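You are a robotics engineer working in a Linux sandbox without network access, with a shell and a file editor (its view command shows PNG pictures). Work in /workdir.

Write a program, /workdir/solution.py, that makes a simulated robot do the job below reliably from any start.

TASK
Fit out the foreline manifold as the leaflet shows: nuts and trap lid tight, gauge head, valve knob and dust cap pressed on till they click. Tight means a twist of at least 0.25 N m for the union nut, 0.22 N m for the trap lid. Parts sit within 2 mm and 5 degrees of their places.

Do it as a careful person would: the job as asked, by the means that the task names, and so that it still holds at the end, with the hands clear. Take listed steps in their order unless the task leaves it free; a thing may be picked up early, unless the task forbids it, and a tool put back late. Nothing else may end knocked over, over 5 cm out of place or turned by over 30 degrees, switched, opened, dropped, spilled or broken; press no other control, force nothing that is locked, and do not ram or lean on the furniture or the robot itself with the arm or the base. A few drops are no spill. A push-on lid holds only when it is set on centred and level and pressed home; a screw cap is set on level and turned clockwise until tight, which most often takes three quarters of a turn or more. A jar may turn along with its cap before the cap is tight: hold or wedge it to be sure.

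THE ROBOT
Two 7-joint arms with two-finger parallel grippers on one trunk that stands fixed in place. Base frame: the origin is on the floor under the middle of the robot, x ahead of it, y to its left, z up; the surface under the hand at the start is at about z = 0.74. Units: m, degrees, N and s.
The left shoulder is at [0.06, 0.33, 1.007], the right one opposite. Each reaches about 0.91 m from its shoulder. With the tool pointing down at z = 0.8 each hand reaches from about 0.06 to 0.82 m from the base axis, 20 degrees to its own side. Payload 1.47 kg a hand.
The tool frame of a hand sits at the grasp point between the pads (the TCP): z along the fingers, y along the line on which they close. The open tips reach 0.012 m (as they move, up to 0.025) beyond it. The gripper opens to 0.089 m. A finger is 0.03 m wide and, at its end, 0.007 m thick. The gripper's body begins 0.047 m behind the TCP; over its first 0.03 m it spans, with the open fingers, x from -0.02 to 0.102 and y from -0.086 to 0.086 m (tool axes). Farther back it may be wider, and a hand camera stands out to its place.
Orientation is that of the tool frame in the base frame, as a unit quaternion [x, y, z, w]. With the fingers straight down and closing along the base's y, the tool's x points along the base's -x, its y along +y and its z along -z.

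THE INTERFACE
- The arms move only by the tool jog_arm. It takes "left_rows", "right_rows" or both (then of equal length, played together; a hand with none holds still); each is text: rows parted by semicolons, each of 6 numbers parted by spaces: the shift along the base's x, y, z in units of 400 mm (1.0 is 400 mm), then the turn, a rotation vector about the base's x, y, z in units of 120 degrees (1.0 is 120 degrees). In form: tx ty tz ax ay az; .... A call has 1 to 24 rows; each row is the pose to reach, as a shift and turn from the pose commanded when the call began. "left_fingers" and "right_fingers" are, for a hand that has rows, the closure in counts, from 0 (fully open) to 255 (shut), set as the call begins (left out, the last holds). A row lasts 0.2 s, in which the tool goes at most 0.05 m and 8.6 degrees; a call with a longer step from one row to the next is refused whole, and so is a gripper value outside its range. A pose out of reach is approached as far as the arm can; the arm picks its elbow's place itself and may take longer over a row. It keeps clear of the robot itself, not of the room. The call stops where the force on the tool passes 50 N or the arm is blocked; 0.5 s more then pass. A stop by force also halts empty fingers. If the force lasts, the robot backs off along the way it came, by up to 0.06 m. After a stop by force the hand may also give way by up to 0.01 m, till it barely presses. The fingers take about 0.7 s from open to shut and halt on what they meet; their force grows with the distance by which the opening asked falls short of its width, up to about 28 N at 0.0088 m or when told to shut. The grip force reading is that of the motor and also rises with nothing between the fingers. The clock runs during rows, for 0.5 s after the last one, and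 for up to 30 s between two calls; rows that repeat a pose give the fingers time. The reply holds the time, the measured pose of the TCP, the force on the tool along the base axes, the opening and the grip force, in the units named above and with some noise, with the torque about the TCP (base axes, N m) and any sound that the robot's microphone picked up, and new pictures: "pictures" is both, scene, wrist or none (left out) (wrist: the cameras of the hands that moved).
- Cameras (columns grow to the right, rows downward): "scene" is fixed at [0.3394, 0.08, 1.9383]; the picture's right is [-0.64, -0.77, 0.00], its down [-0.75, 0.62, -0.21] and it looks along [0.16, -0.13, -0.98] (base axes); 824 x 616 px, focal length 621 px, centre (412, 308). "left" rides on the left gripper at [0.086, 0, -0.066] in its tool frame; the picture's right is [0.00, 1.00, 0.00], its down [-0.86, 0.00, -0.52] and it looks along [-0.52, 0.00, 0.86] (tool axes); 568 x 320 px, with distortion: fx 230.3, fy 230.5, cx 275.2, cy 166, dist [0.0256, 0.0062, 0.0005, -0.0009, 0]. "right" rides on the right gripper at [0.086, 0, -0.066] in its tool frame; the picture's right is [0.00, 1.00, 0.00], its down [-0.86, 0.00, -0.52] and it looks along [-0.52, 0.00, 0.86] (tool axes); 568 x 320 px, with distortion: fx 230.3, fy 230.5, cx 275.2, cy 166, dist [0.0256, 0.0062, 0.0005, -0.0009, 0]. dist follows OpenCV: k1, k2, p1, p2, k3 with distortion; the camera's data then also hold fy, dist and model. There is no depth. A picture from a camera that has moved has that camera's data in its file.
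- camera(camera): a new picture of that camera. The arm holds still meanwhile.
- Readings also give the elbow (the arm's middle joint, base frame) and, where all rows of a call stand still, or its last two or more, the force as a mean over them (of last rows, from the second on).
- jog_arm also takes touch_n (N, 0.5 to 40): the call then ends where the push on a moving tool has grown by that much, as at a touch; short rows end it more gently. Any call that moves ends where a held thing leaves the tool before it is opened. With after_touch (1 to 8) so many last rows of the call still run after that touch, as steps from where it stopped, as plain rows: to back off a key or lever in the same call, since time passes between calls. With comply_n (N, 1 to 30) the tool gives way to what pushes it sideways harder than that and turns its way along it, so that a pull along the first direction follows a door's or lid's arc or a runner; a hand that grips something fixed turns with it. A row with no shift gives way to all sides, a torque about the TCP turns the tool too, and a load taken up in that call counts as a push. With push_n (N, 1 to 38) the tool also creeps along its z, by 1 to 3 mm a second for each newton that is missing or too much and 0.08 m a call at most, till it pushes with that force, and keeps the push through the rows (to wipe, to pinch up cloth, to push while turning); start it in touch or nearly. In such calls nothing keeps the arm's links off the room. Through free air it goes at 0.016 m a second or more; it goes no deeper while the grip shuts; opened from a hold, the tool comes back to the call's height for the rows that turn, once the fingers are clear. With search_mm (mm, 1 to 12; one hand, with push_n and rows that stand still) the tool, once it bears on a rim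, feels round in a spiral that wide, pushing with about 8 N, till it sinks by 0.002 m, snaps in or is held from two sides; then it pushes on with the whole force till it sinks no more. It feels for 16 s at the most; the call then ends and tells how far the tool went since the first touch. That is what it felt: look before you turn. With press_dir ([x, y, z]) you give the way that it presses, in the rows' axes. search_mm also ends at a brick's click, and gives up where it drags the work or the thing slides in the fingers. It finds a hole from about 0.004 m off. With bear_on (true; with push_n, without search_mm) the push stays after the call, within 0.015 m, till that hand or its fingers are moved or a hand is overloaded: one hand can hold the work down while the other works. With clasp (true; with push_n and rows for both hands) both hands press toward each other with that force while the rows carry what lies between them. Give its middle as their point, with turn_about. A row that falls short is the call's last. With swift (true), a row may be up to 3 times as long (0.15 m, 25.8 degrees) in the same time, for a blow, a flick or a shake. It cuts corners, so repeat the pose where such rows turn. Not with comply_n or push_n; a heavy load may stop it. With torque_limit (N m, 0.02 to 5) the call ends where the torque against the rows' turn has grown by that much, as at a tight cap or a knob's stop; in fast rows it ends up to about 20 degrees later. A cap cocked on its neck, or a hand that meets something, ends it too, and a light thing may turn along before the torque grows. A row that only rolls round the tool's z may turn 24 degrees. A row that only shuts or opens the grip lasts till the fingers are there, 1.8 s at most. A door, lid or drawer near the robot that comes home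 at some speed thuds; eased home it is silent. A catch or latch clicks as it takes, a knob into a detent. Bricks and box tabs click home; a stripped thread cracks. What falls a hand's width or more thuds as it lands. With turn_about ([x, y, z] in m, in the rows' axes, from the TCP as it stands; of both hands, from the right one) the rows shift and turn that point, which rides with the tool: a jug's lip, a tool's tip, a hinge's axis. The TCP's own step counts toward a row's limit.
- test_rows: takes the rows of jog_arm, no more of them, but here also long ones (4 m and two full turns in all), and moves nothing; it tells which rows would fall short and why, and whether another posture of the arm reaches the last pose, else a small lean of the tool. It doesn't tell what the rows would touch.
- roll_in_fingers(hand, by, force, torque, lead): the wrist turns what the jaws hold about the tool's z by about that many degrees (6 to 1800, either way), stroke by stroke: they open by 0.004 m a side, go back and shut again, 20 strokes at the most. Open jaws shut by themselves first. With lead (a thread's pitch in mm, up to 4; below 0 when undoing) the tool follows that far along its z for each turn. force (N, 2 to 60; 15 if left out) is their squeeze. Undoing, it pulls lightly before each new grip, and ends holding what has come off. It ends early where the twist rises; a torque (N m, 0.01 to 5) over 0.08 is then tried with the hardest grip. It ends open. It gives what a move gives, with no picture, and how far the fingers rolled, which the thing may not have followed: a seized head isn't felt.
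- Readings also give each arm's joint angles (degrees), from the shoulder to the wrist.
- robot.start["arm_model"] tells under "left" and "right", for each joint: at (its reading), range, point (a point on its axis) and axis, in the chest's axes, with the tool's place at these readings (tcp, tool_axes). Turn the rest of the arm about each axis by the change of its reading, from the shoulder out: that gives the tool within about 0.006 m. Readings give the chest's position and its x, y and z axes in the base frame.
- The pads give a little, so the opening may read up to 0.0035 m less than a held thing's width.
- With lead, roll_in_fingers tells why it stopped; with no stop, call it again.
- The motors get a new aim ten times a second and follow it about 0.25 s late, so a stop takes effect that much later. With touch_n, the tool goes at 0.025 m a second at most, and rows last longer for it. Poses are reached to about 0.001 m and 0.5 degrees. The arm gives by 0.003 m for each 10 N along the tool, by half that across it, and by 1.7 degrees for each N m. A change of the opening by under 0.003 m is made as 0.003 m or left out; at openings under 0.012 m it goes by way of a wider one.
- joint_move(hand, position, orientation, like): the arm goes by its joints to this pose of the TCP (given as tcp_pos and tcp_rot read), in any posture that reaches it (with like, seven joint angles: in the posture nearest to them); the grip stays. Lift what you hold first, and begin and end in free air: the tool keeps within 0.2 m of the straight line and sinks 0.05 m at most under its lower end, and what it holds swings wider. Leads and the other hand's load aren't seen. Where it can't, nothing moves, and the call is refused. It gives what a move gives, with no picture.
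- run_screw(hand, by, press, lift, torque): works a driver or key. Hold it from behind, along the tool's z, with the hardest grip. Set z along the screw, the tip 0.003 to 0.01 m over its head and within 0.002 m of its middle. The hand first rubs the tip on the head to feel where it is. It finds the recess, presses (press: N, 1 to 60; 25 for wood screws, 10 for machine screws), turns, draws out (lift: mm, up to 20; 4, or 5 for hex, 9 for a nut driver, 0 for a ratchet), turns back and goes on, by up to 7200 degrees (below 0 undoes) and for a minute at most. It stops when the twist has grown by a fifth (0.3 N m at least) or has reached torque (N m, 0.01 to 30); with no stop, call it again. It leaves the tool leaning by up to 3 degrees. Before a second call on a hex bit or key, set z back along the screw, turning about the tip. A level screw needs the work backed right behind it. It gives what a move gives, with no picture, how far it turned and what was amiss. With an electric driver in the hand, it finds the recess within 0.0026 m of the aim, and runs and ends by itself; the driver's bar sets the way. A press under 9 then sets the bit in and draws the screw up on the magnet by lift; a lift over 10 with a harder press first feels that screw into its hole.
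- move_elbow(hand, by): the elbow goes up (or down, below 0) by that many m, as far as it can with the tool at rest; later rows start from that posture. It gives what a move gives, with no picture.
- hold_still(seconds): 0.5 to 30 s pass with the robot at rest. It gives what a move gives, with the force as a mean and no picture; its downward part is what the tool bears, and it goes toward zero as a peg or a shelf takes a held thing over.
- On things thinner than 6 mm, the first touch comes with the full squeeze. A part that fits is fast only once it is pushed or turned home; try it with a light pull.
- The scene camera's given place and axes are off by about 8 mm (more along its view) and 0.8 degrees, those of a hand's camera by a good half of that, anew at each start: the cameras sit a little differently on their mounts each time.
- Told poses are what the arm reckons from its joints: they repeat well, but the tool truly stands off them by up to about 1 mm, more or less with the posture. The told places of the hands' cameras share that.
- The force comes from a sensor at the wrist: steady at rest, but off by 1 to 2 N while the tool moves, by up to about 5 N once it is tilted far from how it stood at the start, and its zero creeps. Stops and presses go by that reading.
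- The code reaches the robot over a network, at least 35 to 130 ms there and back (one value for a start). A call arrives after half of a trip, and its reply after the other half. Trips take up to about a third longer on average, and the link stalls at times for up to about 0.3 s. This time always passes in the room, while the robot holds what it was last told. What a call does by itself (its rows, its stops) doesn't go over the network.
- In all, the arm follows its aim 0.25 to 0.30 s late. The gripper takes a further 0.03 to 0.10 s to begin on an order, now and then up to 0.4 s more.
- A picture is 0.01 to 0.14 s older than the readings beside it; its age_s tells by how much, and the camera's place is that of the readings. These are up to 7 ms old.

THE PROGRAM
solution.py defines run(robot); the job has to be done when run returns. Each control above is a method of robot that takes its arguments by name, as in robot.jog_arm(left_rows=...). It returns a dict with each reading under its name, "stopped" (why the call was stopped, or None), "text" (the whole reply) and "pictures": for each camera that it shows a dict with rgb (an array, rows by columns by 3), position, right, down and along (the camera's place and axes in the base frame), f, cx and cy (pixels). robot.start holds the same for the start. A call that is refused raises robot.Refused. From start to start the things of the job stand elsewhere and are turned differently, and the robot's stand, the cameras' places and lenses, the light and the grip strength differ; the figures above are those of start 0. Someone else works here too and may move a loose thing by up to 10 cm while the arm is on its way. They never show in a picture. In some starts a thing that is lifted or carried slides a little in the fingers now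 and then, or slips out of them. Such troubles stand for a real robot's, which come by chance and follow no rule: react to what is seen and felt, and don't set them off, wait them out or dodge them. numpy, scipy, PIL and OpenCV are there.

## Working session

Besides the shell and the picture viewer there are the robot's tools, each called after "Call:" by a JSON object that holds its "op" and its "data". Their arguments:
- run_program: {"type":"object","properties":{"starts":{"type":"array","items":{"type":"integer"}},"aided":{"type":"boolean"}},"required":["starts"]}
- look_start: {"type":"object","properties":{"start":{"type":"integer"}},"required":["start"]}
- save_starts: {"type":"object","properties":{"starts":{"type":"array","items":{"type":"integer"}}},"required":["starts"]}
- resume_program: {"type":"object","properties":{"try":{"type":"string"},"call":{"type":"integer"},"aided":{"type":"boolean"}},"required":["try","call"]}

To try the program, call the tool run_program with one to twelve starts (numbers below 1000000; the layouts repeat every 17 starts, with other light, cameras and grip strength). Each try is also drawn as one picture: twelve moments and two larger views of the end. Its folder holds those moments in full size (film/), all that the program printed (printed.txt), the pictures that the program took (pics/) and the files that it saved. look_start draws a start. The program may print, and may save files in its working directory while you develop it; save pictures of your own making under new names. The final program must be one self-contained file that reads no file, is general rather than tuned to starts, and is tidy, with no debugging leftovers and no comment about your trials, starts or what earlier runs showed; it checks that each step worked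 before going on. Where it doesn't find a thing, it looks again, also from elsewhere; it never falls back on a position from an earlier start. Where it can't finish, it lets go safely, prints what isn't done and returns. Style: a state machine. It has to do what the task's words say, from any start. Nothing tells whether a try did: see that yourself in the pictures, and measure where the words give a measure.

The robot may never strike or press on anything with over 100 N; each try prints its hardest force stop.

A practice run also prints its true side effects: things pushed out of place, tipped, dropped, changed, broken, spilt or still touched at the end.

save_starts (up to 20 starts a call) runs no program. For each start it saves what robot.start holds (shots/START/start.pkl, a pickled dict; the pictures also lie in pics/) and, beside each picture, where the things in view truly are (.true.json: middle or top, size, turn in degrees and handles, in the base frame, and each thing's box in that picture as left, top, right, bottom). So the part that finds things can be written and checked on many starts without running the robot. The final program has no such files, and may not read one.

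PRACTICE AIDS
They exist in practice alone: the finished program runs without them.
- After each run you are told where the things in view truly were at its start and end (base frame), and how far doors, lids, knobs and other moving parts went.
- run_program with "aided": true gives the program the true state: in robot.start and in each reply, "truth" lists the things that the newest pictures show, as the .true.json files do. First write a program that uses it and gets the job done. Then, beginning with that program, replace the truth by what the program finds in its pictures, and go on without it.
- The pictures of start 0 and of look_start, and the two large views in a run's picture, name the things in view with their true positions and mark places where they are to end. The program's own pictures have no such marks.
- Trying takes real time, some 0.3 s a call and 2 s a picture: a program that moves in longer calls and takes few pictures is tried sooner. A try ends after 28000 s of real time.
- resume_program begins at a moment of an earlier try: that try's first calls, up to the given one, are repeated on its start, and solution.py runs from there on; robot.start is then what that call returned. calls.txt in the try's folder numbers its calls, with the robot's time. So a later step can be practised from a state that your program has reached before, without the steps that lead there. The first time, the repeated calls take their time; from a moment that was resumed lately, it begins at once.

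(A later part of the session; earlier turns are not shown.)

```bash
cd /workdir/dev; cat src/a_head.py src/b_shapes.py
```

```text
"""Fits out the foreline manifold in the order of its leaflet.

Every part is a solid of revolution. One model of each serves to find it in a
picture, to measure it on the bench, in the fingers or on its port, and to keep
the hand clear of it. A state machine takes the parts one at a time.
Lengths are in metres and angles in degrees unless a comment says otherwise.
"""
import itertools
from contextlib import suppress
from dataclasses import dataclass, field, replace
from functools import cached_property, lru_cache

import cv2
import numpy as np
from scipy import ndimage
from scipy.optimize import least_squares
from scipy.spatial import ConvexHull
from scipy.spatial.transform import Rotation

MM = 0.001
UP = np.array([0.0, 0.0, 1.0])
BENCH = 0.74


def unit(v):
    v = np.asarray(v, float)
    return v / np.maximum(np.linalg.norm(v, axis=-1, keepdims=True), 1e-12)


def heading(angle):
    return np.array([np.cos(np.radians(angle)), np.sin(np.radians(angle))])


def bearing(v):
    return float(np.degrees(np.arctan2(v[1], v[0])))


def wrap(angle):
    return (angle + 180.0) % 360.0 - 180.0


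def apart(a, b):
    """Level distance between two points."""
    return float(np.hypot(a[0] - b[0], a[1] - b[1]))


# ---------------------------------------------------------------- shapes

# Each finish has two shades: that of faces which look up, and that of the others.
# A shade is a lightness, a warmth and a greenness against the bench top.
FINISHES = {
    "steel": ((0.26, 0.11, 0.01), (-0.25, 0.03, 0.00)),
    "rim": ((0.08, 0.08, 0.00), (-0.47, 0.02, 0.00)),
    "white": ((0.19, 0.20, 0.03), (-0.15, 0.19, 0.03)),
    "slate": ((-0.50, 0.03, 0.00), (-0.75, 0.00, 0.00)),
    "black": ((-0.70, 0.00, 0.00), (-0.78, 0.00, 0.00)),
    "brass": ((0.06, 1.13, 0.43), (-0.32, 1.22, 0.33)),
    "orange": ((-0.19, 1.74, -0.08), (-0.55, 1.13, -0.30)),
    "red": ((-0.24, 1.44, -0.99), (-0.61, 0.81, -0.59)),
    "green": ((-0.30, -0.16, 0.77), (-0.68, -0.11, 0.46)),
    "blue": ((-0.16, -1.50, -0.16), (-0.66, -0.71, -0.21)),
}
SHADES = np.array(list(FINISHES.values())).reshape(-1, 3)


class Shape:
    """A solid of revolution, given by its outline of (radius, height, finish) in mm.

    The outline runs outward along the bottom, up the side and inward over the
    top. Each finish is that of the face which begins at its corner. The centre
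    is the height of its centre of mass, if that is not the solid's own.
    """
    CELL = 0.25 * MM

    def __init__(self, outline, centre=None):
        self.corners = np.array([c[:2] for c in outline], float) * MM
        self.finishes = [c[2] for c in outline]
        self.runs = np.roll(self.corners, -1, 0) - self.corners
        self.normals = unit(self.runs[:, ::-1] * [1, -1])
        self.radius, self.height = self.corners.max(0)
        self.wall = self.corners[self.corners[:, 0] > 0.85 * self.radius, 1].max()
        self.real = self.corners[:, 0] + np.roll(self.corners[:, 0], -1) > 0
        cells = np.round(self.corners / self.CELL).astype(np.int32)
        self.solid = np.zeros(cells.max(0)[::-1] + 3, np.uint8)
        cv2.fillPoly(self.solid, [cells + [0, 1]], 1)
        self.solid = cv2.erode(self.solid, np.ones((3, 3), np.uint8))
        weight = self.solid @ np.arange(self.solid.shape[1])
        self.centre = centre * MM if centre else np.average(np.arange(len(weight)), weights=weight) * self.CELL

    @cached_property
    def rests(self):
        """The leans, other than upright, at which it can lie on a level top."""
        both = np.concatenate([self.corners, self.corners * [-1, 1]]) - [0, self.centre]
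        hull, leans = both[ConvexHull(both).vertices], []
        for corner, run in zip(hull, np.roll(hull, -1, 0) - hull):
            length = np.linalg.norm(run)
            if length > 0.01 and -2 * MM < -corner @ run / length < length:
                leans.append(round(bearing(run)) % 360)
        return sorted(lean for lean in leans if 0 < lean <= 180)

    def falls_to(self, lean):
        """The lean at which it comes to rest when it is let go on the bench at another."""
        cos, sin = heading(lean)
        radius, height = self.corners[(self.corners @ [sin, -cos]).argmax()]
        sense = 1 if (self.centre - height) * sin > radius * cos else -1
        return min([0, *self.rests], key=lambda rest: abs(rest - lean) + 360 * ((rest - lean) * sense < -3))

    def radius_at(self, heights):
        """Its greatest radius within 2 mm of each of these heights."""
        radii = (self.solid * np.arange(self.solid.shape[1])).max(1) * self.CELL
        radii = ndimage.maximum_filter1d(np.pad(radii, 10), 17)
        return np.interp(heights / self.CELL + 11, np.arange(len(radii)), radii)

    def hides(self, points, eye):
        """Which points (in the shape's frame) it hides from the eye."""
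        rays = unit(eye - points)
        nearest = ((UP * self.height / 2 - points) * rays).sum(1)
        span = np.hypot(self.radius, self.height / 2)
        steps = np.maximum(nearest[:, None] + np.arange(-span, span, 0.7 * MM), 0.6 * MM)
        way = points[:, None] + rays[:, None] * steps[..., None]
        col = np.round(np.hypot(way[..., 0], way[..., 1]) / self.CELL).astype(int)
        row = np.round(way[..., 2] / self.CELL).astype(int) + 1
        rows, cols = self.solid.shape
        return self.solid[row.clip(0, rows - 1), col.clip(0, cols - 1)].any(1)

    @staticmethod
    def _swept(section, turn):
        return np.stack([section[..., 0] * np.cos(turn), section[..., 0] * np.sin(turn),
                         section[..., 1] + 0 * turn], -1)

    def faces(self, eye, step, up):
        """Points on the faces that the eye sees, with their shades and apparent areas."""
        points, areas, finishes, upward = [], [], [], []
        for i in np.flatnonzero(self.real):
            length = np.linalg.norm(self.runs[i])
            bands = max(1, round(length / step))
            for band in range(bands):
                at = self.corners[i] + self.runs[i] * (band + 0.5) / bands
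                count = max(3, round(2 * np.pi * at[0] / step))
                turn = (np.arange(count) + 0.5 * band) * 2 * np.pi / count
                ring = self._swept(at, turn)
                facing = (self._swept(self.normals[i], turn) * unit(eye - ring)).sum(1)
                points.append(ring)
                areas.append(facing * length / bands * 2 * np.pi * at[0] / count)
                finishes += [list(FINISHES).index(self.finishes[i])] * count
                upward.append(self._swept(self.normals[i], turn) @ up > 0.5)
        points, areas = np.concatenate(points), np.concatenate(areas)
        shades = 2 * np.array(finishes) + ~np.concatenate(upward)
        keep = np.flatnonzero(areas > 0)
        keep = keep[~self.hides(points[keep], eye)]
        return points[keep], shades[keep], areas[keep]

    def edges(self, eye, step):
        """Points and directions of the creases and outlines that the eye sees."""
        points, tangents = [], []
        for i, corner in enumerate(self.corners):
            if corner[0] > 0:
                count = max(10, round(2 * np.pi * corner[0] / step))
                turn = np.arange(count) * 2 * np.pi / count
                ring = self._swept(corner, turn)
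                before, after = ((self._swept(self.normals[k], turn) * (eye - ring)).sum(1) > 0
                                 for k in (i - 1, i))
                sharp = (self.normals[i - 1] @ self.normals[i] < 0.3
                         or self.finishes[i - 1] != self.finishes[i])
                keep = (before != after) | (before & after & sharp)
                points.append(ring[keep])
                tangents.append(np.stack([-np.sin(turn), np.cos(turn), 0 * turn], 1)[keep])
            if self.runs[i, 1] > 3 * MM and corner[0] < np.hypot(eye[0], eye[1]):
                count = max(1, round(self.runs[i, 1] / step))
                wall = corner + np.outer((np.arange(count) + 0.5) / count, self.runs[i])
                graze = np.arccos(corner[0] / np.hypot(eye[0], eye[1]))
                for side in (-graze, graze):
                    points.append(self._swept(wall, np.arctan2(eye[1], eye[0]) + side))
                    tangents.append(np.tile(UP, (count, 1)))
        points, tangents = np.concatenate(points), np.concatenate(tangents)
        keep = ~self.hides(points, eye)
        return points[keep], tangents[keep]


def centring_ring(bore, spigot, outside):
    turns = np.radians(np.linspace(-110, 110, 7))
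    rubber = [(outside - 3 + 3 * np.cos(t), 5.5 + 3 * np.sin(t), "black") for t in turns]
    return Shape([(bore, 0, "rim"), (spigot, 0, "rim")] + rubber[:-1]
                 + [rubber[-1][:2] + ("rim",), (spigot, 10.6, "rim"), (bore, 10.6, "rim")])


def fitting(finish, *upper):
    return Shape([(0, 3, finish), (13.5, 3, finish), (13.5, 0, finish), (19.8, 0, finish),
                  (19.8, 5.5, finish)] + list(upper))


SHAPES = {
    "drying cartridge": Shape([(0, 0, "orange"), (19.3, 0, "orange"), (19.3, 28.5, "orange"),
                               (6.4, 28.5, "orange"), (6.4, 46.3, "steel"), (0, 46.3, "steel")]),
    "small ring": centring_ring(10.4, 12.8, 17.4),
    "large ring": centring_ring(17.2, 19.5, 24.2),
    "gauge tube": fitting("steel", (11.9, 5.5, "steel"), (11.9, 40.5, "steel"), (7.5, 40.5, "black"),
                          (7.5, 51.3, "black"), (0, 51.3, "black")),
    "valve housing": fitting("brass", (11.9, 5.5, "brass"), (11.9, 35.5, "brass"),
                             (3.9, 35.5, "brass"), (3.9, 45.7, "steel"), (0, 45.7, "steel")),
    "blanking stopper": fitting("black", (9.8, 5.5, "black"), (9.8, 31, "black"), (0, 31, "black")),
    "hose nozzle": fitting("white", (11.9, 5.5, "white"), (11.9, 29, "white"), (6.7, 29, "white"),
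                           (6.7, 51, "white"), (4.2, 51, "slate"), (0, 51, "slate")),
    "union nut": Shape([(22.5, 0, "blue"), (25.9, 0, "blue"), (25.9, 24, "blue"), (14, 24, "blue"),
                        (14, 19, "blue"), (22.5, 19, "blue")]),
    "trap lid": Shape([(0, 21, "steel"), (25.5, 21, "steel"), (25.5, 0, "steel"), (28.8, 0, "steel"),
                       (28.8, 25.5, "steel"), (16.9, 25.5, "steel"), (16.9, 40.3, "steel"),
                       (0, 40.3, "steel")], centre=26),
    "gauge head": Shape([(0, 12, "black"), (8.5, 12, "black"), (8.5, 0, "green"), (19.6, 0, "green"),
                         (19.6, 36, "green"), (14.7, 36, "black"), (3.2, 36, "white"),
                         (0, 36, "white")]),
    "valve knob": Shape([(0, 10, "black"), (4.5, 10, "black"), (4.5, 0, "slate"), (17, 0, "slate"),
                         (17, 15, "slate"), (0, 15, "slate")]),
    "dust cap": Shape([(0, 20, "red"), (7.5, 20, "red"), (7.5, 0, "red"), (10.3, 0, "red"),
                       (10.3, 22.6, "red"), (0, 22.6, "red")]),
    "port": Shape([(0, 0, "steel"), (21.3, 0, "steel"), (21.3, 14.5, "steel"), (13.4, 14.5, "black"),
                   (13.4, 1, "black"), (0, 1, "black")]),
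    "trap": Shape([(0, 0, "steel"), (24.3, 0, "steel"), (24.3, 34, "steel"), (20.5, 34, "steel"),
                   (20.5, 1, "steel"), (0, 1, "steel")]),
}


@dataclass(eq=False)
class Body:
    """A shape at a place: the middle of its bottom, and the way that its top points."""
    kind: str
    base: np.ndarray
    axis: np.ndarray = field(default_factory=UP.copy)

    @property
    def shape(self):
        return SHAPES[self.kind]

    @property
    def frame(self):
        across = unit(np.cross([0.36, 0.48, 0.8], self.axis))
        return np.column_stack([across, np.cross(self.axis, across), self.axis])

    @property
    def middle(self):
        return self.base + self.axis * self.shape.height / 2

    @property
    def lean(self):
        return float(np.degrees(np.arccos(np.clip(self.axis[2], -1, 1))))

    @property
    def upright(self):
        return self.lean < 45

    @property
    def lying(self):
        return 45 <= self.lean < 170

    @property
    def top(self):
        return self.base[2] + self.extent(UP)

    @property
    def foot(self):
        """The point under its middle, at the level of its lowest point."""
        return np.append(self.middle[:2], self.base[2] - self.extent(-UP))

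    @property
    def spread(self):
        """How far it reaches from its middle, seen from above."""
        return float(np.hypot(self.shape.radius, self.shape.height / 2 * np.hypot(*self.axis[:2])))

    def extent(self, way):
        """How far it reaches from the middle of its bottom along a direction."""
        along = float(self.axis @ way)
        return float((self.shape.corners @ [np.sqrt(max(0.0, 1 - along ** 2)), along]).max())

    def local(self, points):
        return (points - self.base) @ self.frame

    def moved(self, shift, turn=(0, 0, 0)):
        """A copy, shifted and turned (in radians) about its middle."""
        axis = Rotation.from_rotvec(turn).apply(self.axis)
        return Body(self.kind, self.middle + shift - axis * self.shape.height / 2, axis)

    def hides(self, points, eye):
        return self.shape.hides(self.local(points), self.local(eye))

    def faces(self, eye, step):
        points, shades, areas = self.shape.faces(self.local(eye), step, UP @ self.frame)
        return points @ self.frame.T + self.base, shades, areas

    def edges(self, eye, step):
        points, tangents = self.shape.edges(self.local(eye), step)
        return points @ self.frame.T + self.base, tangents @ self.frame.T


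def resting(kind, spot, lean=0.0, toward=0.0):
    """A part that rests on a spot with its top leaning toward a bearing."""
    height, across = heading(lean)
    body = Body(kind, np.zeros(3), np.append(across * heading(toward), height))
    return body.moved(spot - body.foot)


def settled(body):
    """A part as it comes to rest on the bench when it is let go like this."""
    return resting(body.kind, np.append(body.middle[:2], BENCH), body.shape.falls_to(body.lean),
                   bearing(body.axis))


@dataclass
class Block:
    """A box between two corners, given in a frame of its own."""
    origin: np.ndarray
    axes: np.ndarray
    low: tuple
    high: tuple

    def hides(self, points, eye):
        start, rays = (eye - self.origin) @ self.axes, (points - eye) @ self.axes
        enter, leave = 0.0, 1.0
        for k in range(3):
            rate = 1 / np.where(np.abs(rays[..., k]) < 1e-9, 1e-9, rays[..., k])
            one, other = (self.low[k] - start[k]) * rate, (self.high[k] - start[k]) * rate
            enter = np.maximum(enter, np.minimum(one, other))
            leave = np.minimum(leave, np.maximum(one, other))
        return enter < leave

    def skin(self, step):
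        """Points all over its surface."""
        lines = [np.linspace(a, b, int((b - a) / step) + 2) for a, b in zip(self.low, self.high)]
        grid = np.stack(np.meshgrid(*lines), -1).reshape(-1, 3)
        outer = ((grid == self.low) | (grid == self.high)).any(1)
        return grid[outer] @ self.axes.T + self.origin


def box_round(body, margin=2 * MM):
    wide = body.shape.radius + margin
    return Block(body.base, body.frame, (-wide, -wide, -margin), (wide, wide, body.shape.height + margin))


def box_between(one, other, half):
    along = unit(other - one)
    return Block(one, Body("port", one, along).frame, (-half, -half, -half),
                 (half, half, np.linalg.norm(other - one) + half))


def tip_reach(opening):
    """How far the finger tips reach beyond the TCP: the fingers swing on 55 mm links."""
    return float(np.sqrt(0.055 ** 2 - (opening / 2 - 0.009) ** 2) - 0.030)


def finger_blocks(position, axes, opening, margin=0.0):
    pad, tip, blocks = opening / 2, tip_reach(opening), []
    for wide, thick, near, far in ((0.015, 0.008, 0.0, 0.014), (0.015, 0.015, 0.012, 0.044),
                                   (0.018, 0.033, 0.042, 0.062), (0.020, 0.042, 0.059, 0.110)):
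        for inner, outer in ((pad, pad + thick), (-pad - thick, -pad)):
            blocks.append(Block(position, axes, (-wide - margin, inner - margin, tip - far),
                                (wide + margin, outer + margin, tip - near + margin)))
    return blocks


@lru_cache(maxsize=None)
def hand_skin(opening):
    """Points on the fingers, the gripper's body, its camera and the wrist, in the tool's frame."""
    here = np.zeros(3), np.eye(3)
    rest = [Block(*here, (-0.038, -0.056, -0.170), (0.038, 0.056, -0.078)),
            Block(*here, (0.060, -0.024, -0.077), (0.102, 0.024, -0.047)),
            Block(*here, (0.030, -0.024, -0.125), (0.120, 0.024, -0.077)),
            Block(*here, (-0.055, -0.055, -0.280), (0.055, 0.055, -0.170))]
    return np.concatenate([block.skin(7 * MM) for block in finger_blocks(*here, opening)]
                          + [block.skin(14 * MM) for block in rest])
```

```bash
cd /workdir/dev; cat src/c_view.py src/d_find.py
```

```text
# ---------------------------------------------------------------- pictures

class View:
    """One picture with its camera and the parts of the robot that screen its view.

    The correction is a shift and a turn (in radians) in the camera's own axes.
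    """

    def __init__(self, picture, correction=None, screens=()):
        self.rgb = np.asarray(picture["rgb"], np.float32)
        self.size = np.array(self.rgb.shape[1::-1])
        self.told_eye = np.array(picture["position"], float)
        axes = np.column_stack([picture["right"], picture["down"], picture["along"]])
        self.told_axes = Rotation.from_matrix(axes).as_matrix()
        self.focal = np.array([picture["f"], picture.get("fy", picture["f"])], float)
        self.centre = np.array([picture["cx"], picture["cy"]], float) - 0.5
        self.dist = np.array(picture.get("dist", np.zeros(5)), float)
        self.screens = list(screens)
        self.correct(np.zeros(6) if correction is None else correction)

    def correct(self, correction):
        self.eye = self.told_eye + self.told_axes @ correction[:3]
        self.axes = self.told_axes @ Rotation.from_rotvec(correction[3:]).as_matrix()

    def project(self, points):
        seen = (np.asarray(points) - self.eye) @ self.axes
        depth = np.maximum(seen[..., 2], 1e-3)
        x, y = seen[..., 0] / depth, seen[..., 1] / depth
        k1, k2, p1, p2, k3 = self.dist
        r2 = np.minimum(x * x + y * y, 9.0)
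        gain = 1 + r2 * (k1 + r2 * (k2 + r2 * k3))
        bent = [x * gain + 2 * p1 * x * y + p2 * (r2 + 2 * x * x),
                y * gain + p1 * (r2 + 2 * y * y) + 2 * p2 * x * y]
        return np.stack(bent, -1) * self.focal + self.centre

    def on_level(self, pixels, height):
        """Where the rays through these pixels meet a level plane."""
        lens = np.array([[self.focal[0], 0, self.centre[0]], [0, self.focal[1], self.centre[1]], [0, 0, 1]])
        flat = cv2.undistortPoints(pixels.reshape(-1, 1, 2).astype(float), lens, self.dist)[:, 0]
        rays = np.column_stack([flat, np.ones(len(flat))]) @ self.axes.T
        far = (self.eye[2] - height) / np.maximum(-rays[:, 2:], 0.02)
        return (self.eye + rays * far).reshape(*pixels.shape[:-1], 3)

    def inside(self, pixels, margin=2):
        return ((pixels >= margin) & (pixels <= self.size - 1 - margin)).all(-1)

    def pixel_size(self, point):
        return float(np.linalg.norm(point - self.eye) / self.focal[0])

    def sees(self, points, others=()):
        seen = self.inside(self.project(points))
        for other in [*self.screens, *others]:
            if len(points):
                seen &= ~other.hides(points, self.eye)
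        return seen

    def sample(self, pixels, image=None):
        pixels = np.clip(pixels, -9, 9999).astype(np.float32)
        return cv2.remap(self.rgb if image is None else image, pixels[..., 0], pixels[..., 1],
                         cv2.INTER_LINEAR, borderMode=cv2.BORDER_REPLICATE)

    def cells(self, points):
        """The rows and columns of points in a map that has a border of one pixel round the picture."""
        pixels = np.round(self.project(points)).clip(-1, self.size).astype(int) + 1
        return pixels[..., 1], pixels[..., 0]

    @cached_property
    def crests(self):
        """For each of eight directions: a map of how much the picture shows an edge that runs that way."""
        smooth = cv2.GaussianBlur(self.rgb, (0, 0), 0.9)
        down, right = np.gradient(smooth, axis=(0, 1)) / (smooth.mean(2, keepdims=True) + 60)
        maps = []
        for cos, sin in map(heading, np.arange(8) * 22.5):
            contrast = np.linalg.norm(down * cos - right * sin, axis=2)
            strength = contrast / (contrast + 0.08)
            maps.append(np.pad(strength - cv2.GaussianBlur(strength, (0, 0), 3.0), 1))
        return np.array(maps)

    def match_edges(self, body, shifts, mask=None):
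        """How well a body's edges lie on the picture's at many shifts."""
        points, tangents = body.edges(self.eye, 2 * MM)
        run = self.project(points + tangents * MM) - self.project(points)
        ways = np.round(np.degrees(np.arctan2(run[:, 1], run[:, 0])) / 22.5).astype(int) % 8
        cells = self.cells(points + shifts[:, None])
        return (self.crests[(ways, *cells)] * (1 if mask is None else mask[cells])).mean(1)


class Outline:
    """The edges of a body in a view, with the picture's contrast across each of them."""
    STEP = 0.25

    def __init__(self, view, body, others, reach):
        points, tangents = body.edges(view.eye, max(1.5 * view.pixel_size(body.middle), 0.9 * MM))
        keep = view.sees(points, others) & (points[:, 2] > BENCH - MM)
        self.view, self.points = view, points[keep]
        self.share = keep.mean()
        if keep.sum() < 12:
            self.share = 0.0
            return
        self.pixels = view.project(self.points)
        along = unit(view.project(self.points + tangents[keep] * 0.1 * MM) - self.pixels)
        self.normals = along[:, ::-1] * [1, -1]
        count = int((reach + 1.5) / self.STEP)
        self.offsets = np.arange(-count, count + 1) * self.STEP
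        across = self.pixels[:, None] + self.normals[:, None] * self.offsets[:, None]
        colours = sum(view.sample(across + along[:, None] * k) for k in (-0.8, 0, 0.8)) / 3
        slope = ndimage.gaussian_filter1d(colours, 0.6 / self.STEP, axis=1, order=1) / self.STEP
        level = ndimage.gaussian_filter1d(colours.mean(2), 1.5 / self.STEP, axis=1) + 60
        contrast = np.linalg.norm(slope, axis=2) / level
        self.strength = contrast / (contrast + 0.12)
        self.contrast = contrast

    def motion(self, shifts):
        """How far each edge point moves across its edge, in pixels, for shifts of the points."""
        return ((self.view.project(self.points + shifts) - self.pixels) * self.normals).sum(-1)

    def support(self, offsets):
        index = np.round((offsets - self.offsets[0]) / self.STEP).astype(int)
        return self.strength[np.arange(len(self.points)), index.clip(0, len(self.offsets) - 1)]

    def peaks(self, window):
        """For each point: the offset of the picture's edge next to it, and that edge's strength."""
        c = self.contrast
        crest = np.zeros(c.shape, bool)
        crest[:, 1:-1] = (c[:, 1:-1] >= c[:, :-2]) & (c[:, 1:-1] > c[:, 2:])
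        worth = crest * self.strength * np.exp(-0.5 * (self.offsets / window) ** 2)
        rows, best = np.arange(len(c)), worth.argmax(1).clip(1, c.shape[1] - 2)
        low, top, high = (c[rows, best + k] for k in (-1, 0, 1))
        fine = 0.5 * (low - high) / np.minimum(low - 2 * top + high, -1e-9)
        return (self.offsets[best] + fine.clip(-1, 1) * self.STEP,
                self.strength[rows, best] * crest[rows, best])


LEVEL, RISE, TIP, SPIN = np.split(np.eye(6), [2, 3, 5])


def fit_edges(view, body, freedoms, search=0.0, others=()):
    """Moves a body until its edges lie on the picture's; returns it with the quality of the fit.

    Each row of freedoms is a shift and a turn by which the body may well be off.
    The first two are also searched through, as far as `search`.
    """
    pixel = view.pixel_size(body.middle)
    if search:
        outline = Outline(view, body, others, 1.5 * search / pixel)
        if outline.share < 0.15:
            return body, 0.0
        ways = unit(freedoms[:2, :3])
        rates = np.array([outline.motion(way * 0.1 * MM) / (0.1 * MM) for way in ways])
        line = np.arange(-search, search + 1e-9, max(0.5 * pixel, search / 25))
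        grid = np.array([p for p in itertools.product(line, line) if np.hypot(*p) <= search])
        body = body.moved(grid[outline.support(grid @ rates).mean(1).argmax()] @ ways)
    start, amounts = body, np.zeros(len(freedoms))
    for window in (1.5, 1.2, 0.9, 0.9):
        outline = Outline(view, body, others, 3.0)
        if outline.share < 0.15:
            return body, 0.0
        offsets, strengths = outline.peaks(window)
        arms = outline.points - body.middle
        rates = np.column_stack([outline.motion(0.01 * (f[:3] + np.cross(f[3:], arms))) / 0.01
                                 for f in freedoms])
        step = np.zeros(len(freedoms))
        for _ in range(4):
            misses = (offsets - rates @ step) / (0.6 * window)
            weights = strengths ** 2 / (1 + misses ** 2) ** 2
            step = np.linalg.solve(rates.T @ (rates * weights[:, None]) + np.eye(len(step)),
                                   rates.T @ (weights * offsets) - amounts)
        amounts += step
        change = amounts @ freedoms
        body = start.moved(change[:3], change[3:])
    return body, float(np.mean(strengths * (np.abs(offsets - rates @ step) < 0.9)))


# ---------------------------------------------------------------- the manifold and its leaflet

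PORTS = {"trap": 0.162, "gauge": 0.080, "vent": 0.0, "spare": -0.080, "pump": -0.160}
SMALL_PORTS = ("gauge", "vent", "spare", "pump")
DECK = 0.035
RIM = DECK + SHAPES["port"].height


def level_axes(angle):
    return Rotation.from_euler("z", angle, degrees=True).as_matrix()


def disc_grid(middle, radius, step):
    line = np.arange(-round(radius / step), round(radius / step) + 1) * step
    grid = np.stack(np.meshgrid(line, line, [0.0]), -1).reshape(-1, 3)
    return middle + grid[np.linalg.norm(grid, axis=1) <= radius + 1e-9]


def circle(radius, count):
    return np.array([[*heading(a), 0.0] for a in np.arange(count) * 360 / count]) * radius


@dataclass
class Manifold:
    """Its frame stands on the bench under the vent port, with y toward the trap."""
    origin: np.ndarray
    angle: float

    def at(self, x, y, z):
        return self.origin + level_axes(self.angle) @ [x, y, z]

    def from_edge(self, points):
        """How far places are within the edges of the bench that it is bolted to, or of its part of that bench."""
        local = ((points - self.origin) @ level_axes(self.angle))[..., :2]
        return np.minimum(local - (-0.245, -0.45), (0.35, 0.56) - local).min(-1)

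    def socket(self, port):
        return Body("trap" if port == "trap" else "port", self.at(0, PORTS[port], DECK))

    def blocks(self):
        frame = self.origin, level_axes(self.angle)
        return [Block(*frame, (-0.030, -0.192, 0), (0.030, 0.194, DECK + MM)),
                Block(*frame, (-0.020, -0.215, 0), (0.020, 0.217, 0.007))]


def find_manifold(view, near=None):
    """Finds the row of four dark bores in bright rims; returns it with the contrast of its bores."""
    step = 2.5 * MM
    if near is None:
        middle, span, angles, unseen = (0.55, 0.0), (0.4, 0.95), np.arange(-21, 22, 1.5), 0.0
    else:
        middle, span, angles, unseen = near.origin, (0.08, 0.3), [near.angle], 0.4
    xs, ys = (middle[k] + np.arange(-span[k], span[k], step) for k in (0, 1))
    plane = np.stack(np.meshgrid(xs, ys, [BENCH + RIM], indexing="ij"), -1)[:, :, 0]
    light, seen = view.sample(view.project(plane)).mean(2) + 15, view.sees(plane)
    if not seen.any():
        return near, 0.0
    radius = np.hypot(*np.mgrid[-9:10, -9:10]) * step
    inner, outer = (ring / ring.sum() for ring in (radius < 0.011, np.abs(radius - 0.0175) < 0.002))
    rim = cv2.filter2D(np.log(np.minimum(light, np.median(light[seen]))), -1, outer)
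    bore = np.where(ndimage.minimum_filter(seen, 11), rim - np.log(cv2.filter2D(light, -1, inner)), unseen)
    too_far = near is not None and np.linalg.norm(plane - near.origin - UP * RIM, axis=2) > 0.039
    best, manifold = 0.0, near
    for angle in angles:
        dx, dy = heading(angle + 90) / step
        row = [cv2.warpAffine(bore, np.float32([[1, 0, -y * dy], [0, 1, -y * dx]]), bore.shape[::-1])
               for y in [PORTS[port] for port in SMALL_PORTS] + [PORTS["pump"] - 0.08]]
        score = np.tensordot([0.45, 0.25, 0.2, 0.1], np.sort(row[:4], 0), 1)
        score -= 0.7 * np.maximum(row[4] - 0.4, 0) + 9 * too_far
        at = np.unravel_index(score.argmax(), score.shape)
        if score[at] > best:
            best, manifold = float(score[at]), Manifold(plane[at] - UP * RIM, float(angle))
    return manifold, best


@dataclass
class Leaflet:
    """Its frame stands at the middle of its foot, with x pointing behind it."""
    origin: np.ndarray
    angle: float
    HALF, LENGTH, LEAN = 0.21, 0.30, 30.0

    @property
    def axes(self):
        return Rotation.from_euler("yz", [self.LEAN, self.angle], degrees=True).as_matrix()

    def blocks(self):
        wide = self.HALF + 0.006
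        return [Block(self.origin, self.axes, (-0.006, -wide, -0.006), (0.01, wide, self.LENGTH + 0.01)),
                Block(self.origin, level_axes(self.angle), (-0.004, -wide, 0), (0.4, wide, 0.01))]


def find_leaflet(views, manifold):
    """Finds the warm white sheet behind the manifold by its foot and its sides."""
    foot = [(0, y, 0, 0, 0, 1) for y in np.linspace(-0.2, 0.2, 21)]
    sides = [(0, -s * Leaflet.HALF, z, 0, s, 0) for s in (1, -1) for z in np.linspace(0.01, 0.15, 8)]
    border, inward = np.split(np.array(foot + sides), 2, 1)
    warmth = []
    for view in views:
        tone = np.log(cv2.GaussianBlur(view.rgb, (0, 0), 1.0) + 10)
        warmth.append(tone[..., 0] - tone[..., 2] + 0.3 * tone.mean(2))
    best = Leaflet(manifold.at(0.18, 0, 0), manifold.angle)
    for span, step, turns in ((0.16, 0.005, np.arange(-15, 16, 1.5)), (0.006, 0.002, [-1, 0, 1])):
        places, found = disc_grid(best.origin, span, step), []
        places = places[np.abs((places - manifold.origin) @ level_axes(manifold.angle)[:, 0] - 0.18) < 0.07]
        for angle in np.add(best.angle, turns):
            axes, score = Leaflet(best.origin, angle).axes, 0.0
            for view, image in zip(views, warmth):
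                paper, bench = (places[:, None] + (border + inward * k) @ axes.T for k in (0.005, -0.007))
                inner, outer = view.project(paper), view.project(bench)
                contrast = np.tanh((view.sample(inner, image) - view.sample(outer, image)) / 0.16)
                score = score + (contrast * view.inside(inner)).mean(1)
            found.append((score.max(), Leaflet(places[score.argmax()], float(angle))))
        best = max(found, key=lambda pair: pair[0])[1]
    return best


# ---------------------------------------------------------------- finding loose parts by their colours

USUAL_MATCH = {"drying cartridge": 0.92, "small ring": 0.84, "large ring": 0.84, "gauge tube": 0.72,
               "valve housing": 0.89, "blanking stopper": 0.94, "hose nozzle": 0.74, "union nut": 0.91,
               "trap lid": 0.76, "gauge head": 0.91, "valve knob": 0.95, "dust cap": 0.94}
SHINY = ("gauge tube", "hose nozzle", "trap lid")
REVERSIBLE = ("small ring", "large ring")
CLOSE_PIXEL = 1.3 * MM


def tones(rgb, bench):
    """Lightness, warmth and greenness against the bench's own colour."""
    red, green, blue = np.moveaxis((rgb + 5) / (bench + 5) - 1, -1, 0)
    return np.stack([(red + green + blue) / 3, 2 * (red - blue), 3 * green - 1.5 * (red + blue)], -1)


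def pattern(body, eye):
    """Points on a body and on the bench round it, with their expected tones and apparent areas."""
    step = (body.shape.radius + 10 * MM) / 8
    points, shades, areas = body.faces(eye, step)
    floor = disc_grid(body.foot, body.spread + 14 * MM, 1.3 * step)
    floor = floor[~body.hides(floor, eye)]
    if body.lying:
        gap = np.linalg.norm((floor[:, None] - points)[..., :2], axis=2).min(1) / MM - 1
    else:
        gap = (np.hypot(*(floor - body.middle)[:, :2].T) - body.spread) / MM
    out, wall = np.maximum(gap, 0), (body.shape.wall if body.upright else body.shape.radius) / MM
    shadow = np.where(gap < -4, -0.72, -0.55) * wall / (wall + 6 + 2 * out + 0.6 * out ** 2)
    return (np.concatenate([points, floor]), np.concatenate([SHADES[shades], np.outer(shadow, [1, 0, 0])]),
            np.concatenate([areas, (1.3 * step) ** 2 * unit(eye - floor)[:, 2]]), len(points))


@lru_cache(maxsize=None)
def resting_pattern(kind, lean, toward, elevation):
    """The pattern of a part that rests on the origin, as seen from that high over the x axis."""
    across, height = heading(elevation)
    return pattern(resting(kind, np.zeros(3), lean, toward), np.array([across, 0, height]) * 0.3)


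@dataclass(eq=False)
class Sighting:
    """A part as a picture showed it. Its colours and its edges each match it from 0 to 1."""
    body: Body
    colours: float
    edges: float
    share: float
    expected: bool = False
    edge_length: float = 1.0

    @property
    def worth(self):
        return self.colours + 0.4 * self.edges

    @property
    def evidence(self):
        """Tells poses of one part apart: each edge that shows speaks for a pose, each other one against it."""
        return self.colours + 0.5 * (self.edges - 0.2) * self.edge_length

    @property
    def convincing(self):
        if self.expected:
            return self.share > 0.3 and self.colours > 0.5 and self.edges > 0.28
        return self.share > 0.5 and self.worth > (0.85 if self.body.upright else 0.8) and self.edges > 0.33


def touching(one, other):
    return apart(one.middle, other.middle) < 0.85 * sum(
        min(body.spread, body.shape.radius) for body in (one, other))


def alike(one, other):
    return one.kind == other.kind and apart(one.middle, other.middle) < 0.015 and one.axis @ other.axis > 0.9


class Bench:
    """A view of the bench: which pixels show it, and their tones against its bare top."""

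    def __init__(self, view, manifold, blocks):
        self.view, self.manifold, self.blocks, size = view, manifold, blocks, tuple(view.size)
        small = cv2.resize(view.rgb, tuple(view.size // 2), interpolation=cv2.INTER_AREA)
        pixels = np.stack(np.meshgrid(*(np.arange(n) * 2 + 0.5 for n in view.size // 2)), -1)
        floor = view.on_level(pixels, BENCH)
        shown = np.linalg.norm(floor - view.eye, axis=2) < 4 * MM * view.focal[0]
        for block in [*view.screens, *blocks]:
            shown[shown] = ~block.hides(floor[shown], view.eye)
        bare = shown & (manifold.from_edge(floor) > 0)
        top = np.median(small[bare], 0) if bare.any() else np.full(3, 150.0)
        blur = 0.005 * view.focal[0] / (view.eye[2] - BENCH)
        for spread in (0.28, 0.2, 0.16):
            like = bare * np.exp(-(tones(small, top) ** 2).sum(2) / spread ** 2)
            sums = cv2.resize(np.dstack([small * like[..., None], like]), tuple(view.size // 8),
                              interpolation=cv2.INTER_AREA)
            sums = cv2.resize(cv2.GaussianBlur(sums, (0, 0), blur), small.shape[1::-1])
            top = (sums[..., :3] + 0.01 * top) / (sums[..., 3:] + 0.01)
        shown = cv2.resize(shown.astype(np.uint8), size, interpolation=cv2.INTER_NEAREST)
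        self.shown = np.pad(shown, 1)
        self.tones = np.pad(tones(cv2.GaussianBlur(view.rgb, (0, 0), 0.55), cv2.resize(top, size)),
                            ((1, 1), (1, 1), (0, 0))).astype(np.float32)

    def match(self, points, expected, areas, count):
        """How much of what shows at these points the expected tones explain, and the share on show."""
        cells = self.view.cells(points)
        weights, seen = self.shown[cells] * areas, self.tones[cells]
        share = weights[..., :count].sum(-1) / areas[:count].sum()
        both = (np.einsum("...k,...k", seen, expected) * weights).sum(-1)
        model = weights @ (expected ** 2).sum(1) + 1e-12
        picture = ((np.einsum("...k,...k", seen, seen) + 0.003) * weights).sum(-1) + 1e-12
        gain = (both / model).clip(0.7, 1.35)
        return (2 * gain * both - gain ** 2 * model) / picture * np.minimum(1, 0.25 + share), share

    def match_resting(self, kind, places, lean=0, toward=0):
        """The match of a part at many places; its top leans by `toward` from the way to the camera."""
        sight = self.view.eye - places - UP * SHAPES[kind].height / 2
        across = np.hypot(sight[:, 0], sight[:, 1])
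        elevations = np.round(np.degrees(np.arctan2(sight[:, 2], across)) / 8) * 8
        way = sight * [1, 1, 0] / np.maximum(across, 1e-6)[:, None]
        frames = np.stack([way, np.cross(UP, way), np.broadcast_to(UP, way.shape)], 1)
        colours = np.zeros(len(places))
        for elevation in np.unique(elevations):
            some = elevations == elevation
            points, *rest = resting_pattern(kind, lean, toward, elevation)
            colours[some] = self.match(places[some, None] + points @ frames[some], *rest)[0]
        return colours / USUAL_MATCH[kind]

    def share_shown(self, body):
        return float(self.match(*pattern(body, self.view.eye))[1])

    def likeness(self, body, colours):
        """Shiny parts mirror the hand when it is near, so their colours then count for less."""
        near = self.view.pixel_size(body.middle) < CLOSE_PIXEL
        return 0.52 + 0.48 * np.maximum(colours, 0) if near and body.kind in SHINY else colours

    def odd_places(self, places):
        """Those of the places over which something else than the bench shows."""
        odd = (self.shown > 0) & ((np.linalg.norm(self.tones, axis=2) > 0.22) | (self.tones[..., 0] > 0.09))
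        probes = np.concatenate([circle(r, 6) + UP * z for r, z in ((0.005, 0.02), (0.014, 0.008))])
        rim = self.view.cells(places[:, None] + circle(0.05, 12))
        return places[(odd[self.view.cells(places[:, None] + probes)].sum(1) >= 5) & (odd[rim].sum(1) < 9)]

    def strike_out(self, body):
        pixels = self.view.project(body.edges(self.view.eye, 3 * MM)[0]) + 1
        mask = np.zeros(self.shown.shape, np.uint8)
        cv2.fillConvexPoly(mask, cv2.convexHull(np.round(pixels).astype(np.int32)), 1)
        self.shown[cv2.dilate(mask, np.ones((5, 5), np.uint8)) > 0] = 0

    def poses_near(self, guesses):
        """The likeliest ways, upright or not, in which a part rests near some rough guesses."""
        if not guesses:
            return []
        kind, place, poses = guesses[0].kind, guesses[0].foot, []
        shifts = disc_grid(0, 0.05, 1.5 * MM)
        shifts = shifts[np.min([np.linalg.norm(place + shifts - body.foot, axis=1) for body in guesses], 0) < 0.02]
        for lean in [0, *SHAPES[kind].rests]:
            found = []
            for turn in range(0, 360, 10) if lean % 180 else [0]:
                body = resting(kind, place, lean, turn + bearing(self.view.eye - place))
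                edges = self.view.match_edges(body, shifts, self.shown)
                best = np.argsort(edges)[-25:]
                colours = self.match_resting(kind, place + shifts[best], lean, turn)
                scores = 2.5 * edges[best] + self.likeness(body, colours)
                found.append((scores.max(), body.moved(shifts[best[scores.argmax()]])))
            peaks = [entry for k, entry in enumerate(found)
                     if all(entry[0] >= found[(k + side) % len(found)][0] for side in (-2, -1, 1, 2))]
            poses += [body for _, body in sorted(peaks, key=lambda entry: -entry[0])[:3]]
        return poses

    def sighting(self, body, found=(), expected=False):
        """What the picture makes of a part that is thought to rest about there."""
        others = [s.body for s in found if apart(s.body.base, body.base) < 0.09]
        others += [block for block in self.blocks if block.hides(disc_grid(body.foot, 0.04, 0.02),
                                                                 self.view.eye).any()]
        freedoms = np.concatenate([LEVEL * 2 * MM, SPIN * 0.1 * body.lying])
        body, edges = max((fit_edges(self.view, body.moved(0, UP * turn), freedoms,
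                                     (7 if expected else 4) * MM, others)
                           for turn in ((-0.07, 0, 0.07) if body.lying else [0])), key=lambda fit: fit[1])
        colours, share = self.match(*pattern(body, self.view.eye))
        length = len(body.edges(self.view.eye, MM)[0]) * MM / (2 * np.pi * body.shape.radius)
        return Sighting(body, float(self.likeness(body, colours / USUAL_MATCH[body.kind])), edges,
                        float(share), expected, length)

    def guesses(self, places, kind, lean):
        """The likeliest ways in which a part rests on these places at a lean, each with its likeness."""
        turns = range(0, 360, 20) if lean % 180 else [0]
        colours, found = np.array([self.match_resting(kind, places, lean, turn) for turn in turns]), []
        while len(found) < (4 if lean else 12) and colours.max() > 0.3:
            way, best = np.unravel_index(colours.argmax(), colours.shape)
            near = disc_grid(places[best], 3 * MM, MM)
            fine = self.match_resting(kind, near, lean, turns[way])
            body = resting(kind, near[fine.argmax()], lean, turns[way] + bearing(self.view.eye - places[best]))
            found.append((self.likeness(body, fine.max()), body))
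            colours[:, np.linalg.norm(places - places[best], axis=1) < 0.025] = 0
        return found

    def parts(self, places, kinds, upset=(), known=()):
        """The parts that rest on these places, the plainest first.

        Only the upset kinds are also sought lying or upside down. The known parts are expected.
        """
        places, found = self.odd_places(places), []
        tumbled = [kind for kind in kinds if kind in upset and kind not in REVERSIBLE]
        guesses = [(self.sighting(body, expected=True).colours, body) for body in known]
        for kind in kinds if len(places) else ():
            for lean in [0] + SHAPES[kind].rests * (kind in tumbled):
                guesses += self.guesses(places, kind, lean)
        guesses = sorted((guess for guess in guesses if guess[0] > 0.5), key=lambda guess: -guess[0])
        while guesses:
            plainest, first = guesses[0]
            near = [body for score, body in guesses
                    if touching(body, first) and (score > plainest - 0.2 or body in known)]
            expected = {body.kind for body in near if body in known}
            rivals = [self.sighting(body, found, body in known) for body in near if body in known or body.upright]
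            for kind in tumbled:
                rivals += [self.sighting(body, found, kind in expected)
                           for body in self.poses_near([body for body in near if body.kind == kind])]
            rivals = [rival for rival in rivals if rival.convincing and not (
                rival.body.lying and self.manifold.from_edge(rival.body.foot) < 0.6 * rival.body.spread)]
            guesses = [guess for guess in guesses if guess[1] not in near]
            if rivals:
                best = max(rivals, key=lambda rival: rival.worth + 0.04 * rival.expected)
                twins = [rival for rival in rivals if rival.body.kind == best.body.kind]
                found.append(max(twins, key=lambda twin: twin.evidence + 0.02 * any(
                    alike(body, twin.body) for body in known)))
                self.strike_out(found[-1].body)
                guesses = [guess for guess in guesses if not touching(guess[1], found[-1].body)]
        return found
```

```bash
cd /workdir/dev; cat src/e_arm.py
```

```text
# ---------------------------------------------------------------- the arms

STILL = (np.zeros(3), np.zeros(3))
CAMERA = np.array([0.0864, 0.0, -0.0656])


class Trouble(Exception):
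    """A step did not go as it should."""


class Dropped(Trouble):
    """The part has left the fingers."""


class FellShort(Trouble):
    """The arm did not reach a pose."""


@dataclass(eq=False)
class Pose:
    """A place of the TCP. The yaw is the bearing of the camera; the fingers tilt toward it."""
    position: np.ndarray
    yaw: float
    tilt: float = 0.0

    @property
    def axes(self):
        return Rotation.from_euler("yz", [-self.tilt, self.yaw], degrees=True).as_matrix() * [1, -1, -1]

    def shifted(self, shift):
        return replace(self, position=self.position + shift)

    def at_height(self, height):
        return self.shifted(UP * (height - self.position[2]))

    def is_near(self, other):
        return (apart(self.position, other.position) < 0.04 and abs(wrap(self.yaw - other.yaw)) < 15
                and abs(self.tilt - other.tilt) < 3)

    def carry(self, points):
        return points @ self.axes.T + self.position

    def holding(self, load):
        return Body(load.kind, self.carry(load.base), self.axes @ load.axis)


class Arm:
    """One arm with its gripper and camera. Its twist is the yaw against the way the arm points."""
    STRETCH, WRIST_BACK, WRIST_ASIDE = 0.636, 0.247, 0.076

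    def __init__(self, robot, side, readings):
        model = robot.start["arm_model"][side]
        self.robot, self.side, self.readings = robot, side, readings
        self.shoulder = np.add(readings["chest position"], model["point"][1])
        self.shoulder_sense = np.sign(model["axis"][0][2])
        self.wrist_sense = -np.sign(np.dot(model["axis"][6], model["tool_axes"][2]))
        outward = np.append(0.27 * heading(55 * np.sign(self.shoulder[1])), 0.07)
        self.berths = [self.shoulder + outward, np.append(self.position[:2], self.shoulder[2] + outward[2]),
                       self.shoulder + outward * [1, -1, 1]]
        self.correction = np.zeros(6)
        self.rims = {}
        self.load, self.load_width = None, 0.0
        self.clicked = self.parked = False

    def read(self, name):
        return np.array(self.readings[f"{self.side}_{name}"], float)

    @property
    def position(self):
        return self.read("tcp_pos")

    @property
    def axes(self):
        return Rotation.from_quat(self.read("tcp_rot")).as_matrix()

    @property
    def pose(self):
        camera = self.axes[:, 0]
        tilt = float(np.degrees(np.arcsin(camera[2])))
        return Pose(self.position, bearing(camera), tilt if abs(tilt) > 2 else 0.0)

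    @property
    def opening(self):
        return float(self.read("grip_width"))

    @property
    def wrist_angle(self):
        return float(self.wrist_sense * self.read("joint angles")[6])

    @property
    def contorted(self):
        """Whether the shoulder or the wrist has turned over: the told poses are then off by millimetres."""
        _, lift, roll, _, forearm_roll = np.abs(self.read("joint angles")[:5])
        return (roll > 65 and lift > 22) or forearm_roll > 130

    @property
    def held(self):
        """The part in the fingers, in the base frame."""
        return Body(self.load.kind, self.position + self.axes @ self.load.base, self.axes @ self.load.axis)

    def take_up(self, body):
        self.load = Body(body.kind, (body.base - self.position) @ self.axes, body.axis @ self.axes)
        self.load_width = self.opening

    def aim(self, point):
        return bearing(point - self.shoulder)

    def twist(self, pose):
        return wrap(pose.yaw - self.aim(pose.position))

    def stretch(self, pose):
        """How far from the shoulder the wrist is at this pose."""
        along = pose.axes[:, 2]
        back = self.shoulder - pose.position + along * self.WRIST_BACK
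        return float(np.hypot(back @ along, np.linalg.norm(np.cross(back, along)) - self.WRIST_ASIDE))

    def reaches(self, pose):
        """Whether the arm reaches a pose with its joints off their stops."""
        wrist = pose.position - self.WRIST_BACK * pose.axes[:, 2]
        return (apart(wrist, self.shoulder) > np.interp(pose.tilt, (30, 62), (0.19, 0.29))
                and self.stretch(pose) < self.STRETCH
                and abs(self.twist(pose)) <= np.interp(abs(pose.tilt), (10, 30), (150, 130)))

    def lifts_from(self, pose):
        return self.reaches(pose) and self.reaches(pose.shifted(UP * 0.08))

    def within_reach(self, point, twist):
        """The upright pose nearest to a point that the arm reaches."""
        aim, radius = self.aim(point), max(apart(point, self.shoulder), 0.25)
        while True:
            pose = Pose(np.append(self.shoulder[:2] + heading(aim) * radius, point[2]), aim + twist)
            if self.stretch(pose) < self.STRETCH - 0.01:
                return pose
            radius -= 0.01

    def upright(self, pose):
        """The pose from which the hand tilts into this one."""
        if not pose.tilt:
            return pose
        return self.within_reach(pose.at_height(BENCH + 0.2).position, self.twist(pose)).at_height(pose.position[2])

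    def forearm(self, pose):
        """Points under the forearm, as low as it can hang at this pose."""
        wrist = pose.position - self.WRIST_BACK * pose.axes[:, 2]
        line = wrist + np.outer(np.linspace(0, 0.5, 12), self.shoulder - wrist)
        side = np.append(heading(self.aim(wrist) + 90), 0)
        return np.concatenate([line - UP * 0.075 + side * k for k in (-0.045, 0, 0.045)])

    def blocks(self):
        """Boxes round the whole arm."""
        elbow, wrist = self.read("elbow"), self.position - 0.26 * self.axes[:, 2]
        return [box_between(self.shoulder - 0.2 * UP, self.shoulder, 0.07),
                box_between(self.shoulder, elbow, 0.08), box_between(elbow, wrist, 0.1),
                Block(self.position, self.axes, (-0.06, -0.095, -0.3), (0.125, 0.095, 0.03))]

    def look(self):
        self.send([STILL], pictures="wrist")
        picture = dict(self.readings["pictures"][self.side], position=self.position + self.axes @ CAMERA)
        return View(picture, self.correction, finger_blocks(self.position, self.axes, self.opening, 1.2 * MM))

    def note(self, reply):
        self.readings.update(reply)
        self.clicked |= any(line.startswith("heard") and ("snap" in line or "click" in line)
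                            for line in reply["text"].splitlines())
        if self.load and (self.opening < self.load_width / 2 or "left the tool" in (reply["stopped"] or "")):
            raise Dropped(f"the {self.load.kind} left the fingers")
        return reply["stopped"]

    def send(self, steps, opening=None, **options):
        """Runs rows of a shift and a rotation vector from here; returns why they stopped, if they did."""
        rows = "; ".join(" ".join(f"{v:.6f}" for v in (*np.divide(shift, 0.4), *np.divide(turn, 120)))
                         for shift, turn in steps)
        options[f"{self.side}_rows"] = rows
        if opening is not None:
            options[f"{self.side}_fingers"] = int(np.clip(round((0.0887 - opening) / 0.000349), 0, 255))
        return self.note(self.robot.jog_arm(**options))

    def step_to(self, pose):
        turn = Rotation.from_matrix(pose.axes @ self.axes.T).as_rotvec(degrees=True)
        return pose.position - self.position, turn

    def set_fingers(self, opening):
        self.send([STILL], opening)

    def let_go(self, opening):
        self.load = None
        self.set_fingers(opening)

    def slide(self, pose, pace=0.04, **options):
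        """Goes straight to a pose nearby, by `pace` a row; returns why it stopped, if it did."""
        shift, turn = self.step_to(pose)
        count = max(int(np.linalg.norm(shift) / pace), int(np.linalg.norm(turn) / 8)) + 1
        shares = np.linspace(0, 1, min(count, 23) + 1)[1:].tolist() + [1.0] * (pace > 5 * MM)
        return self.send([(shift * share, turn * share) for share in shares], **options)

    def go(self, pose, pace=0.04, **options):
        stopped = self.slide(pose, pace, **options)
        if stopped:
            raise Trouble(f"the {self.side} hand was stopped: {stopped}")

    def path(self, start, goal, shares):
        """Poses along a straight way that bends round the shoulder and keeps the wrist off its stops."""
        first = self.twist(start)
        if abs(first) > 135:
            first += 360 * round((self.wrist_angle - first) / 360)
        poses = []
        for share in shares:
            position = start.position + share * (goal.position - start.position)
            least = min(0.24, apart(start.position, self.shoulder), apart(goal.position, self.shoulder))
            radius = max(apart(position, self.shoulder), least)
            position[:2] = self.shoulder[:2] + heading(self.aim(position)) * radius
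            yaw = self.aim(position) + first + share * (self.twist(goal) - first)
            poses.append(Pose(position, yaw, start.tilt + share * (goal.tilt - start.tilt)))
        return poses

    def swing(self, goal, opening=None):
        """Goes along the path to a pose, in free air."""
        start, shares = self.pose, np.linspace(0, 1, 120)
        fine = self.path(start, goal, shares)
        effort = np.cumsum([0] + [max(np.linalg.norm(b.position - a.position) / 0.04,
                                      np.hypot(wrap(b.yaw - a.yaw), b.tilt - a.tilt) / 7) + 1e-6
                                  for a, b in zip(fine, fine[1:])])
        poses = self.path(start, goal, np.interp(np.linspace(0, effort[-1], int(effort[-1]) + 2)[1:], effort, shares))
        for first in range(0, len(poses), 22):
            stage = poses[first:first + 22]
            stopped = self.send([self.step_to(pose) for pose in stage + stage[-1:]], opening)
            shift, turn = self.step_to(stage[-1])
            if stopped:
                raise Trouble(f"the {self.side} hand was stopped: {stopped}")
            if np.linalg.norm(shift) > 6 * MM or np.linalg.norm(turn) > 4:
                raise FellShort(f"the {self.side} hand does not reach there")

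    def lofty(self, pose):
        """A pose high over the bench that has the aim and the twist of another."""
        aim = self.aim(pose.position)
        return Pose(self.shoulder + np.append(0.47 * heading(aim), 0.04), aim + self.twist(pose))

    def jump(self, pose):
        """Goes by its joints from one high pose to another, and ends with its links in one upright plane."""
        like = [self.shoulder_sense * self.aim(pose.position), 0, 0, 110, 0, 75, self.wrist_sense * self.twist(pose)]
        self.note(self.robot.joint_move(hand=self.side, position=pose.position.tolist(), like=like,
                                        orientation=Rotation.from_matrix(pose.axes).as_quat().tolist()))
        dev("JUMP", self.side, self.read("joint angles"), (self.position - pose.position).round(4))  #dev

    def raise_elbow(self):
        """Brings the elbow back over the line from the shoulder to the wrist, if it has swung aside."""
        wrist = self.position - self.WRIST_BACK * self.axes[:, 2]
        aside = (self.read("elbow") - self.shoulder)[:2] @ heading(self.aim(wrist) + 90)
        if abs(aside) > 0.11:
            self.note(self.robot.move_elbow(hand=self.side, by=0.2))
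            dev("ELBOW", round(aside, 3), self.read("elbow"), self.read("joint angles"), round((self.read("elbow") - self.shoulder)[:2] @ heading(self.aim(wrist) + 90), 3))  #dev

    def roll(self, angle, pace=22.0, sink=0.0, **options):
        """Turns the tool about its own axis; a positive angle is anticlockwise from above."""
        axis, count = -self.axes[:, 2], min(24, int(abs(angle) / pace) + 1)
        return self.send([(-axis * sink * k / count, axis * angle * k / count)
                          for k in range(1, count + 1)], **options)

    def feel_down(self, pose, beyond=3 * MM):
        """Comes down on something that should be touched at this pose; returns whether it was."""
        if self.position[2] > pose.position[2] + 4.5 * MM:
            if self.slide(pose.shifted(UP * 3.5 * MM), 5 * MM, touch_n=4):
                return True
        return bool(self.slide(pose.shifted(-UP * beyond), MM, touch_n=3))

    def push(self, pose, limit, enough=lambda force: False):
        """Pushes from a light touch down toward a pose, giving way sideways; then eases off.

        It ends at a limit of force, or at a force that is enough. Returns the height that the TCP got to.
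        """
        wound, calm = np.zeros(3), self.read("wrist_force")
        for _ in range(60):
            before, force = self.position, self.read("wrist_force") - calm
            shift, turn = self.step_to(pose)
            dev("PUSH", force.round(1), (shift * 1e3).round(1), (wound * 1e3).round(1), self.clicked)  #dev
            if force[2] > limit or shift[2] > -0.3 * MM or wound[2] < -0.035 or enough(force[2]):
                break
            shift = np.append((0.6 * shift[:2] + 0.12 * MM * force[:2]).clip(-MM, MM), -1.5 * MM)
            if self.send([(shift, turn / 2)]):
                wound = np.zeros(3)
                break
            wound += shift - (self.position - before)
        height = float(self.position[2])
        self.send([(-wound * share, np.zeros(3)) for share in (0.33, 0.67, 1, 1)])
        return height
```

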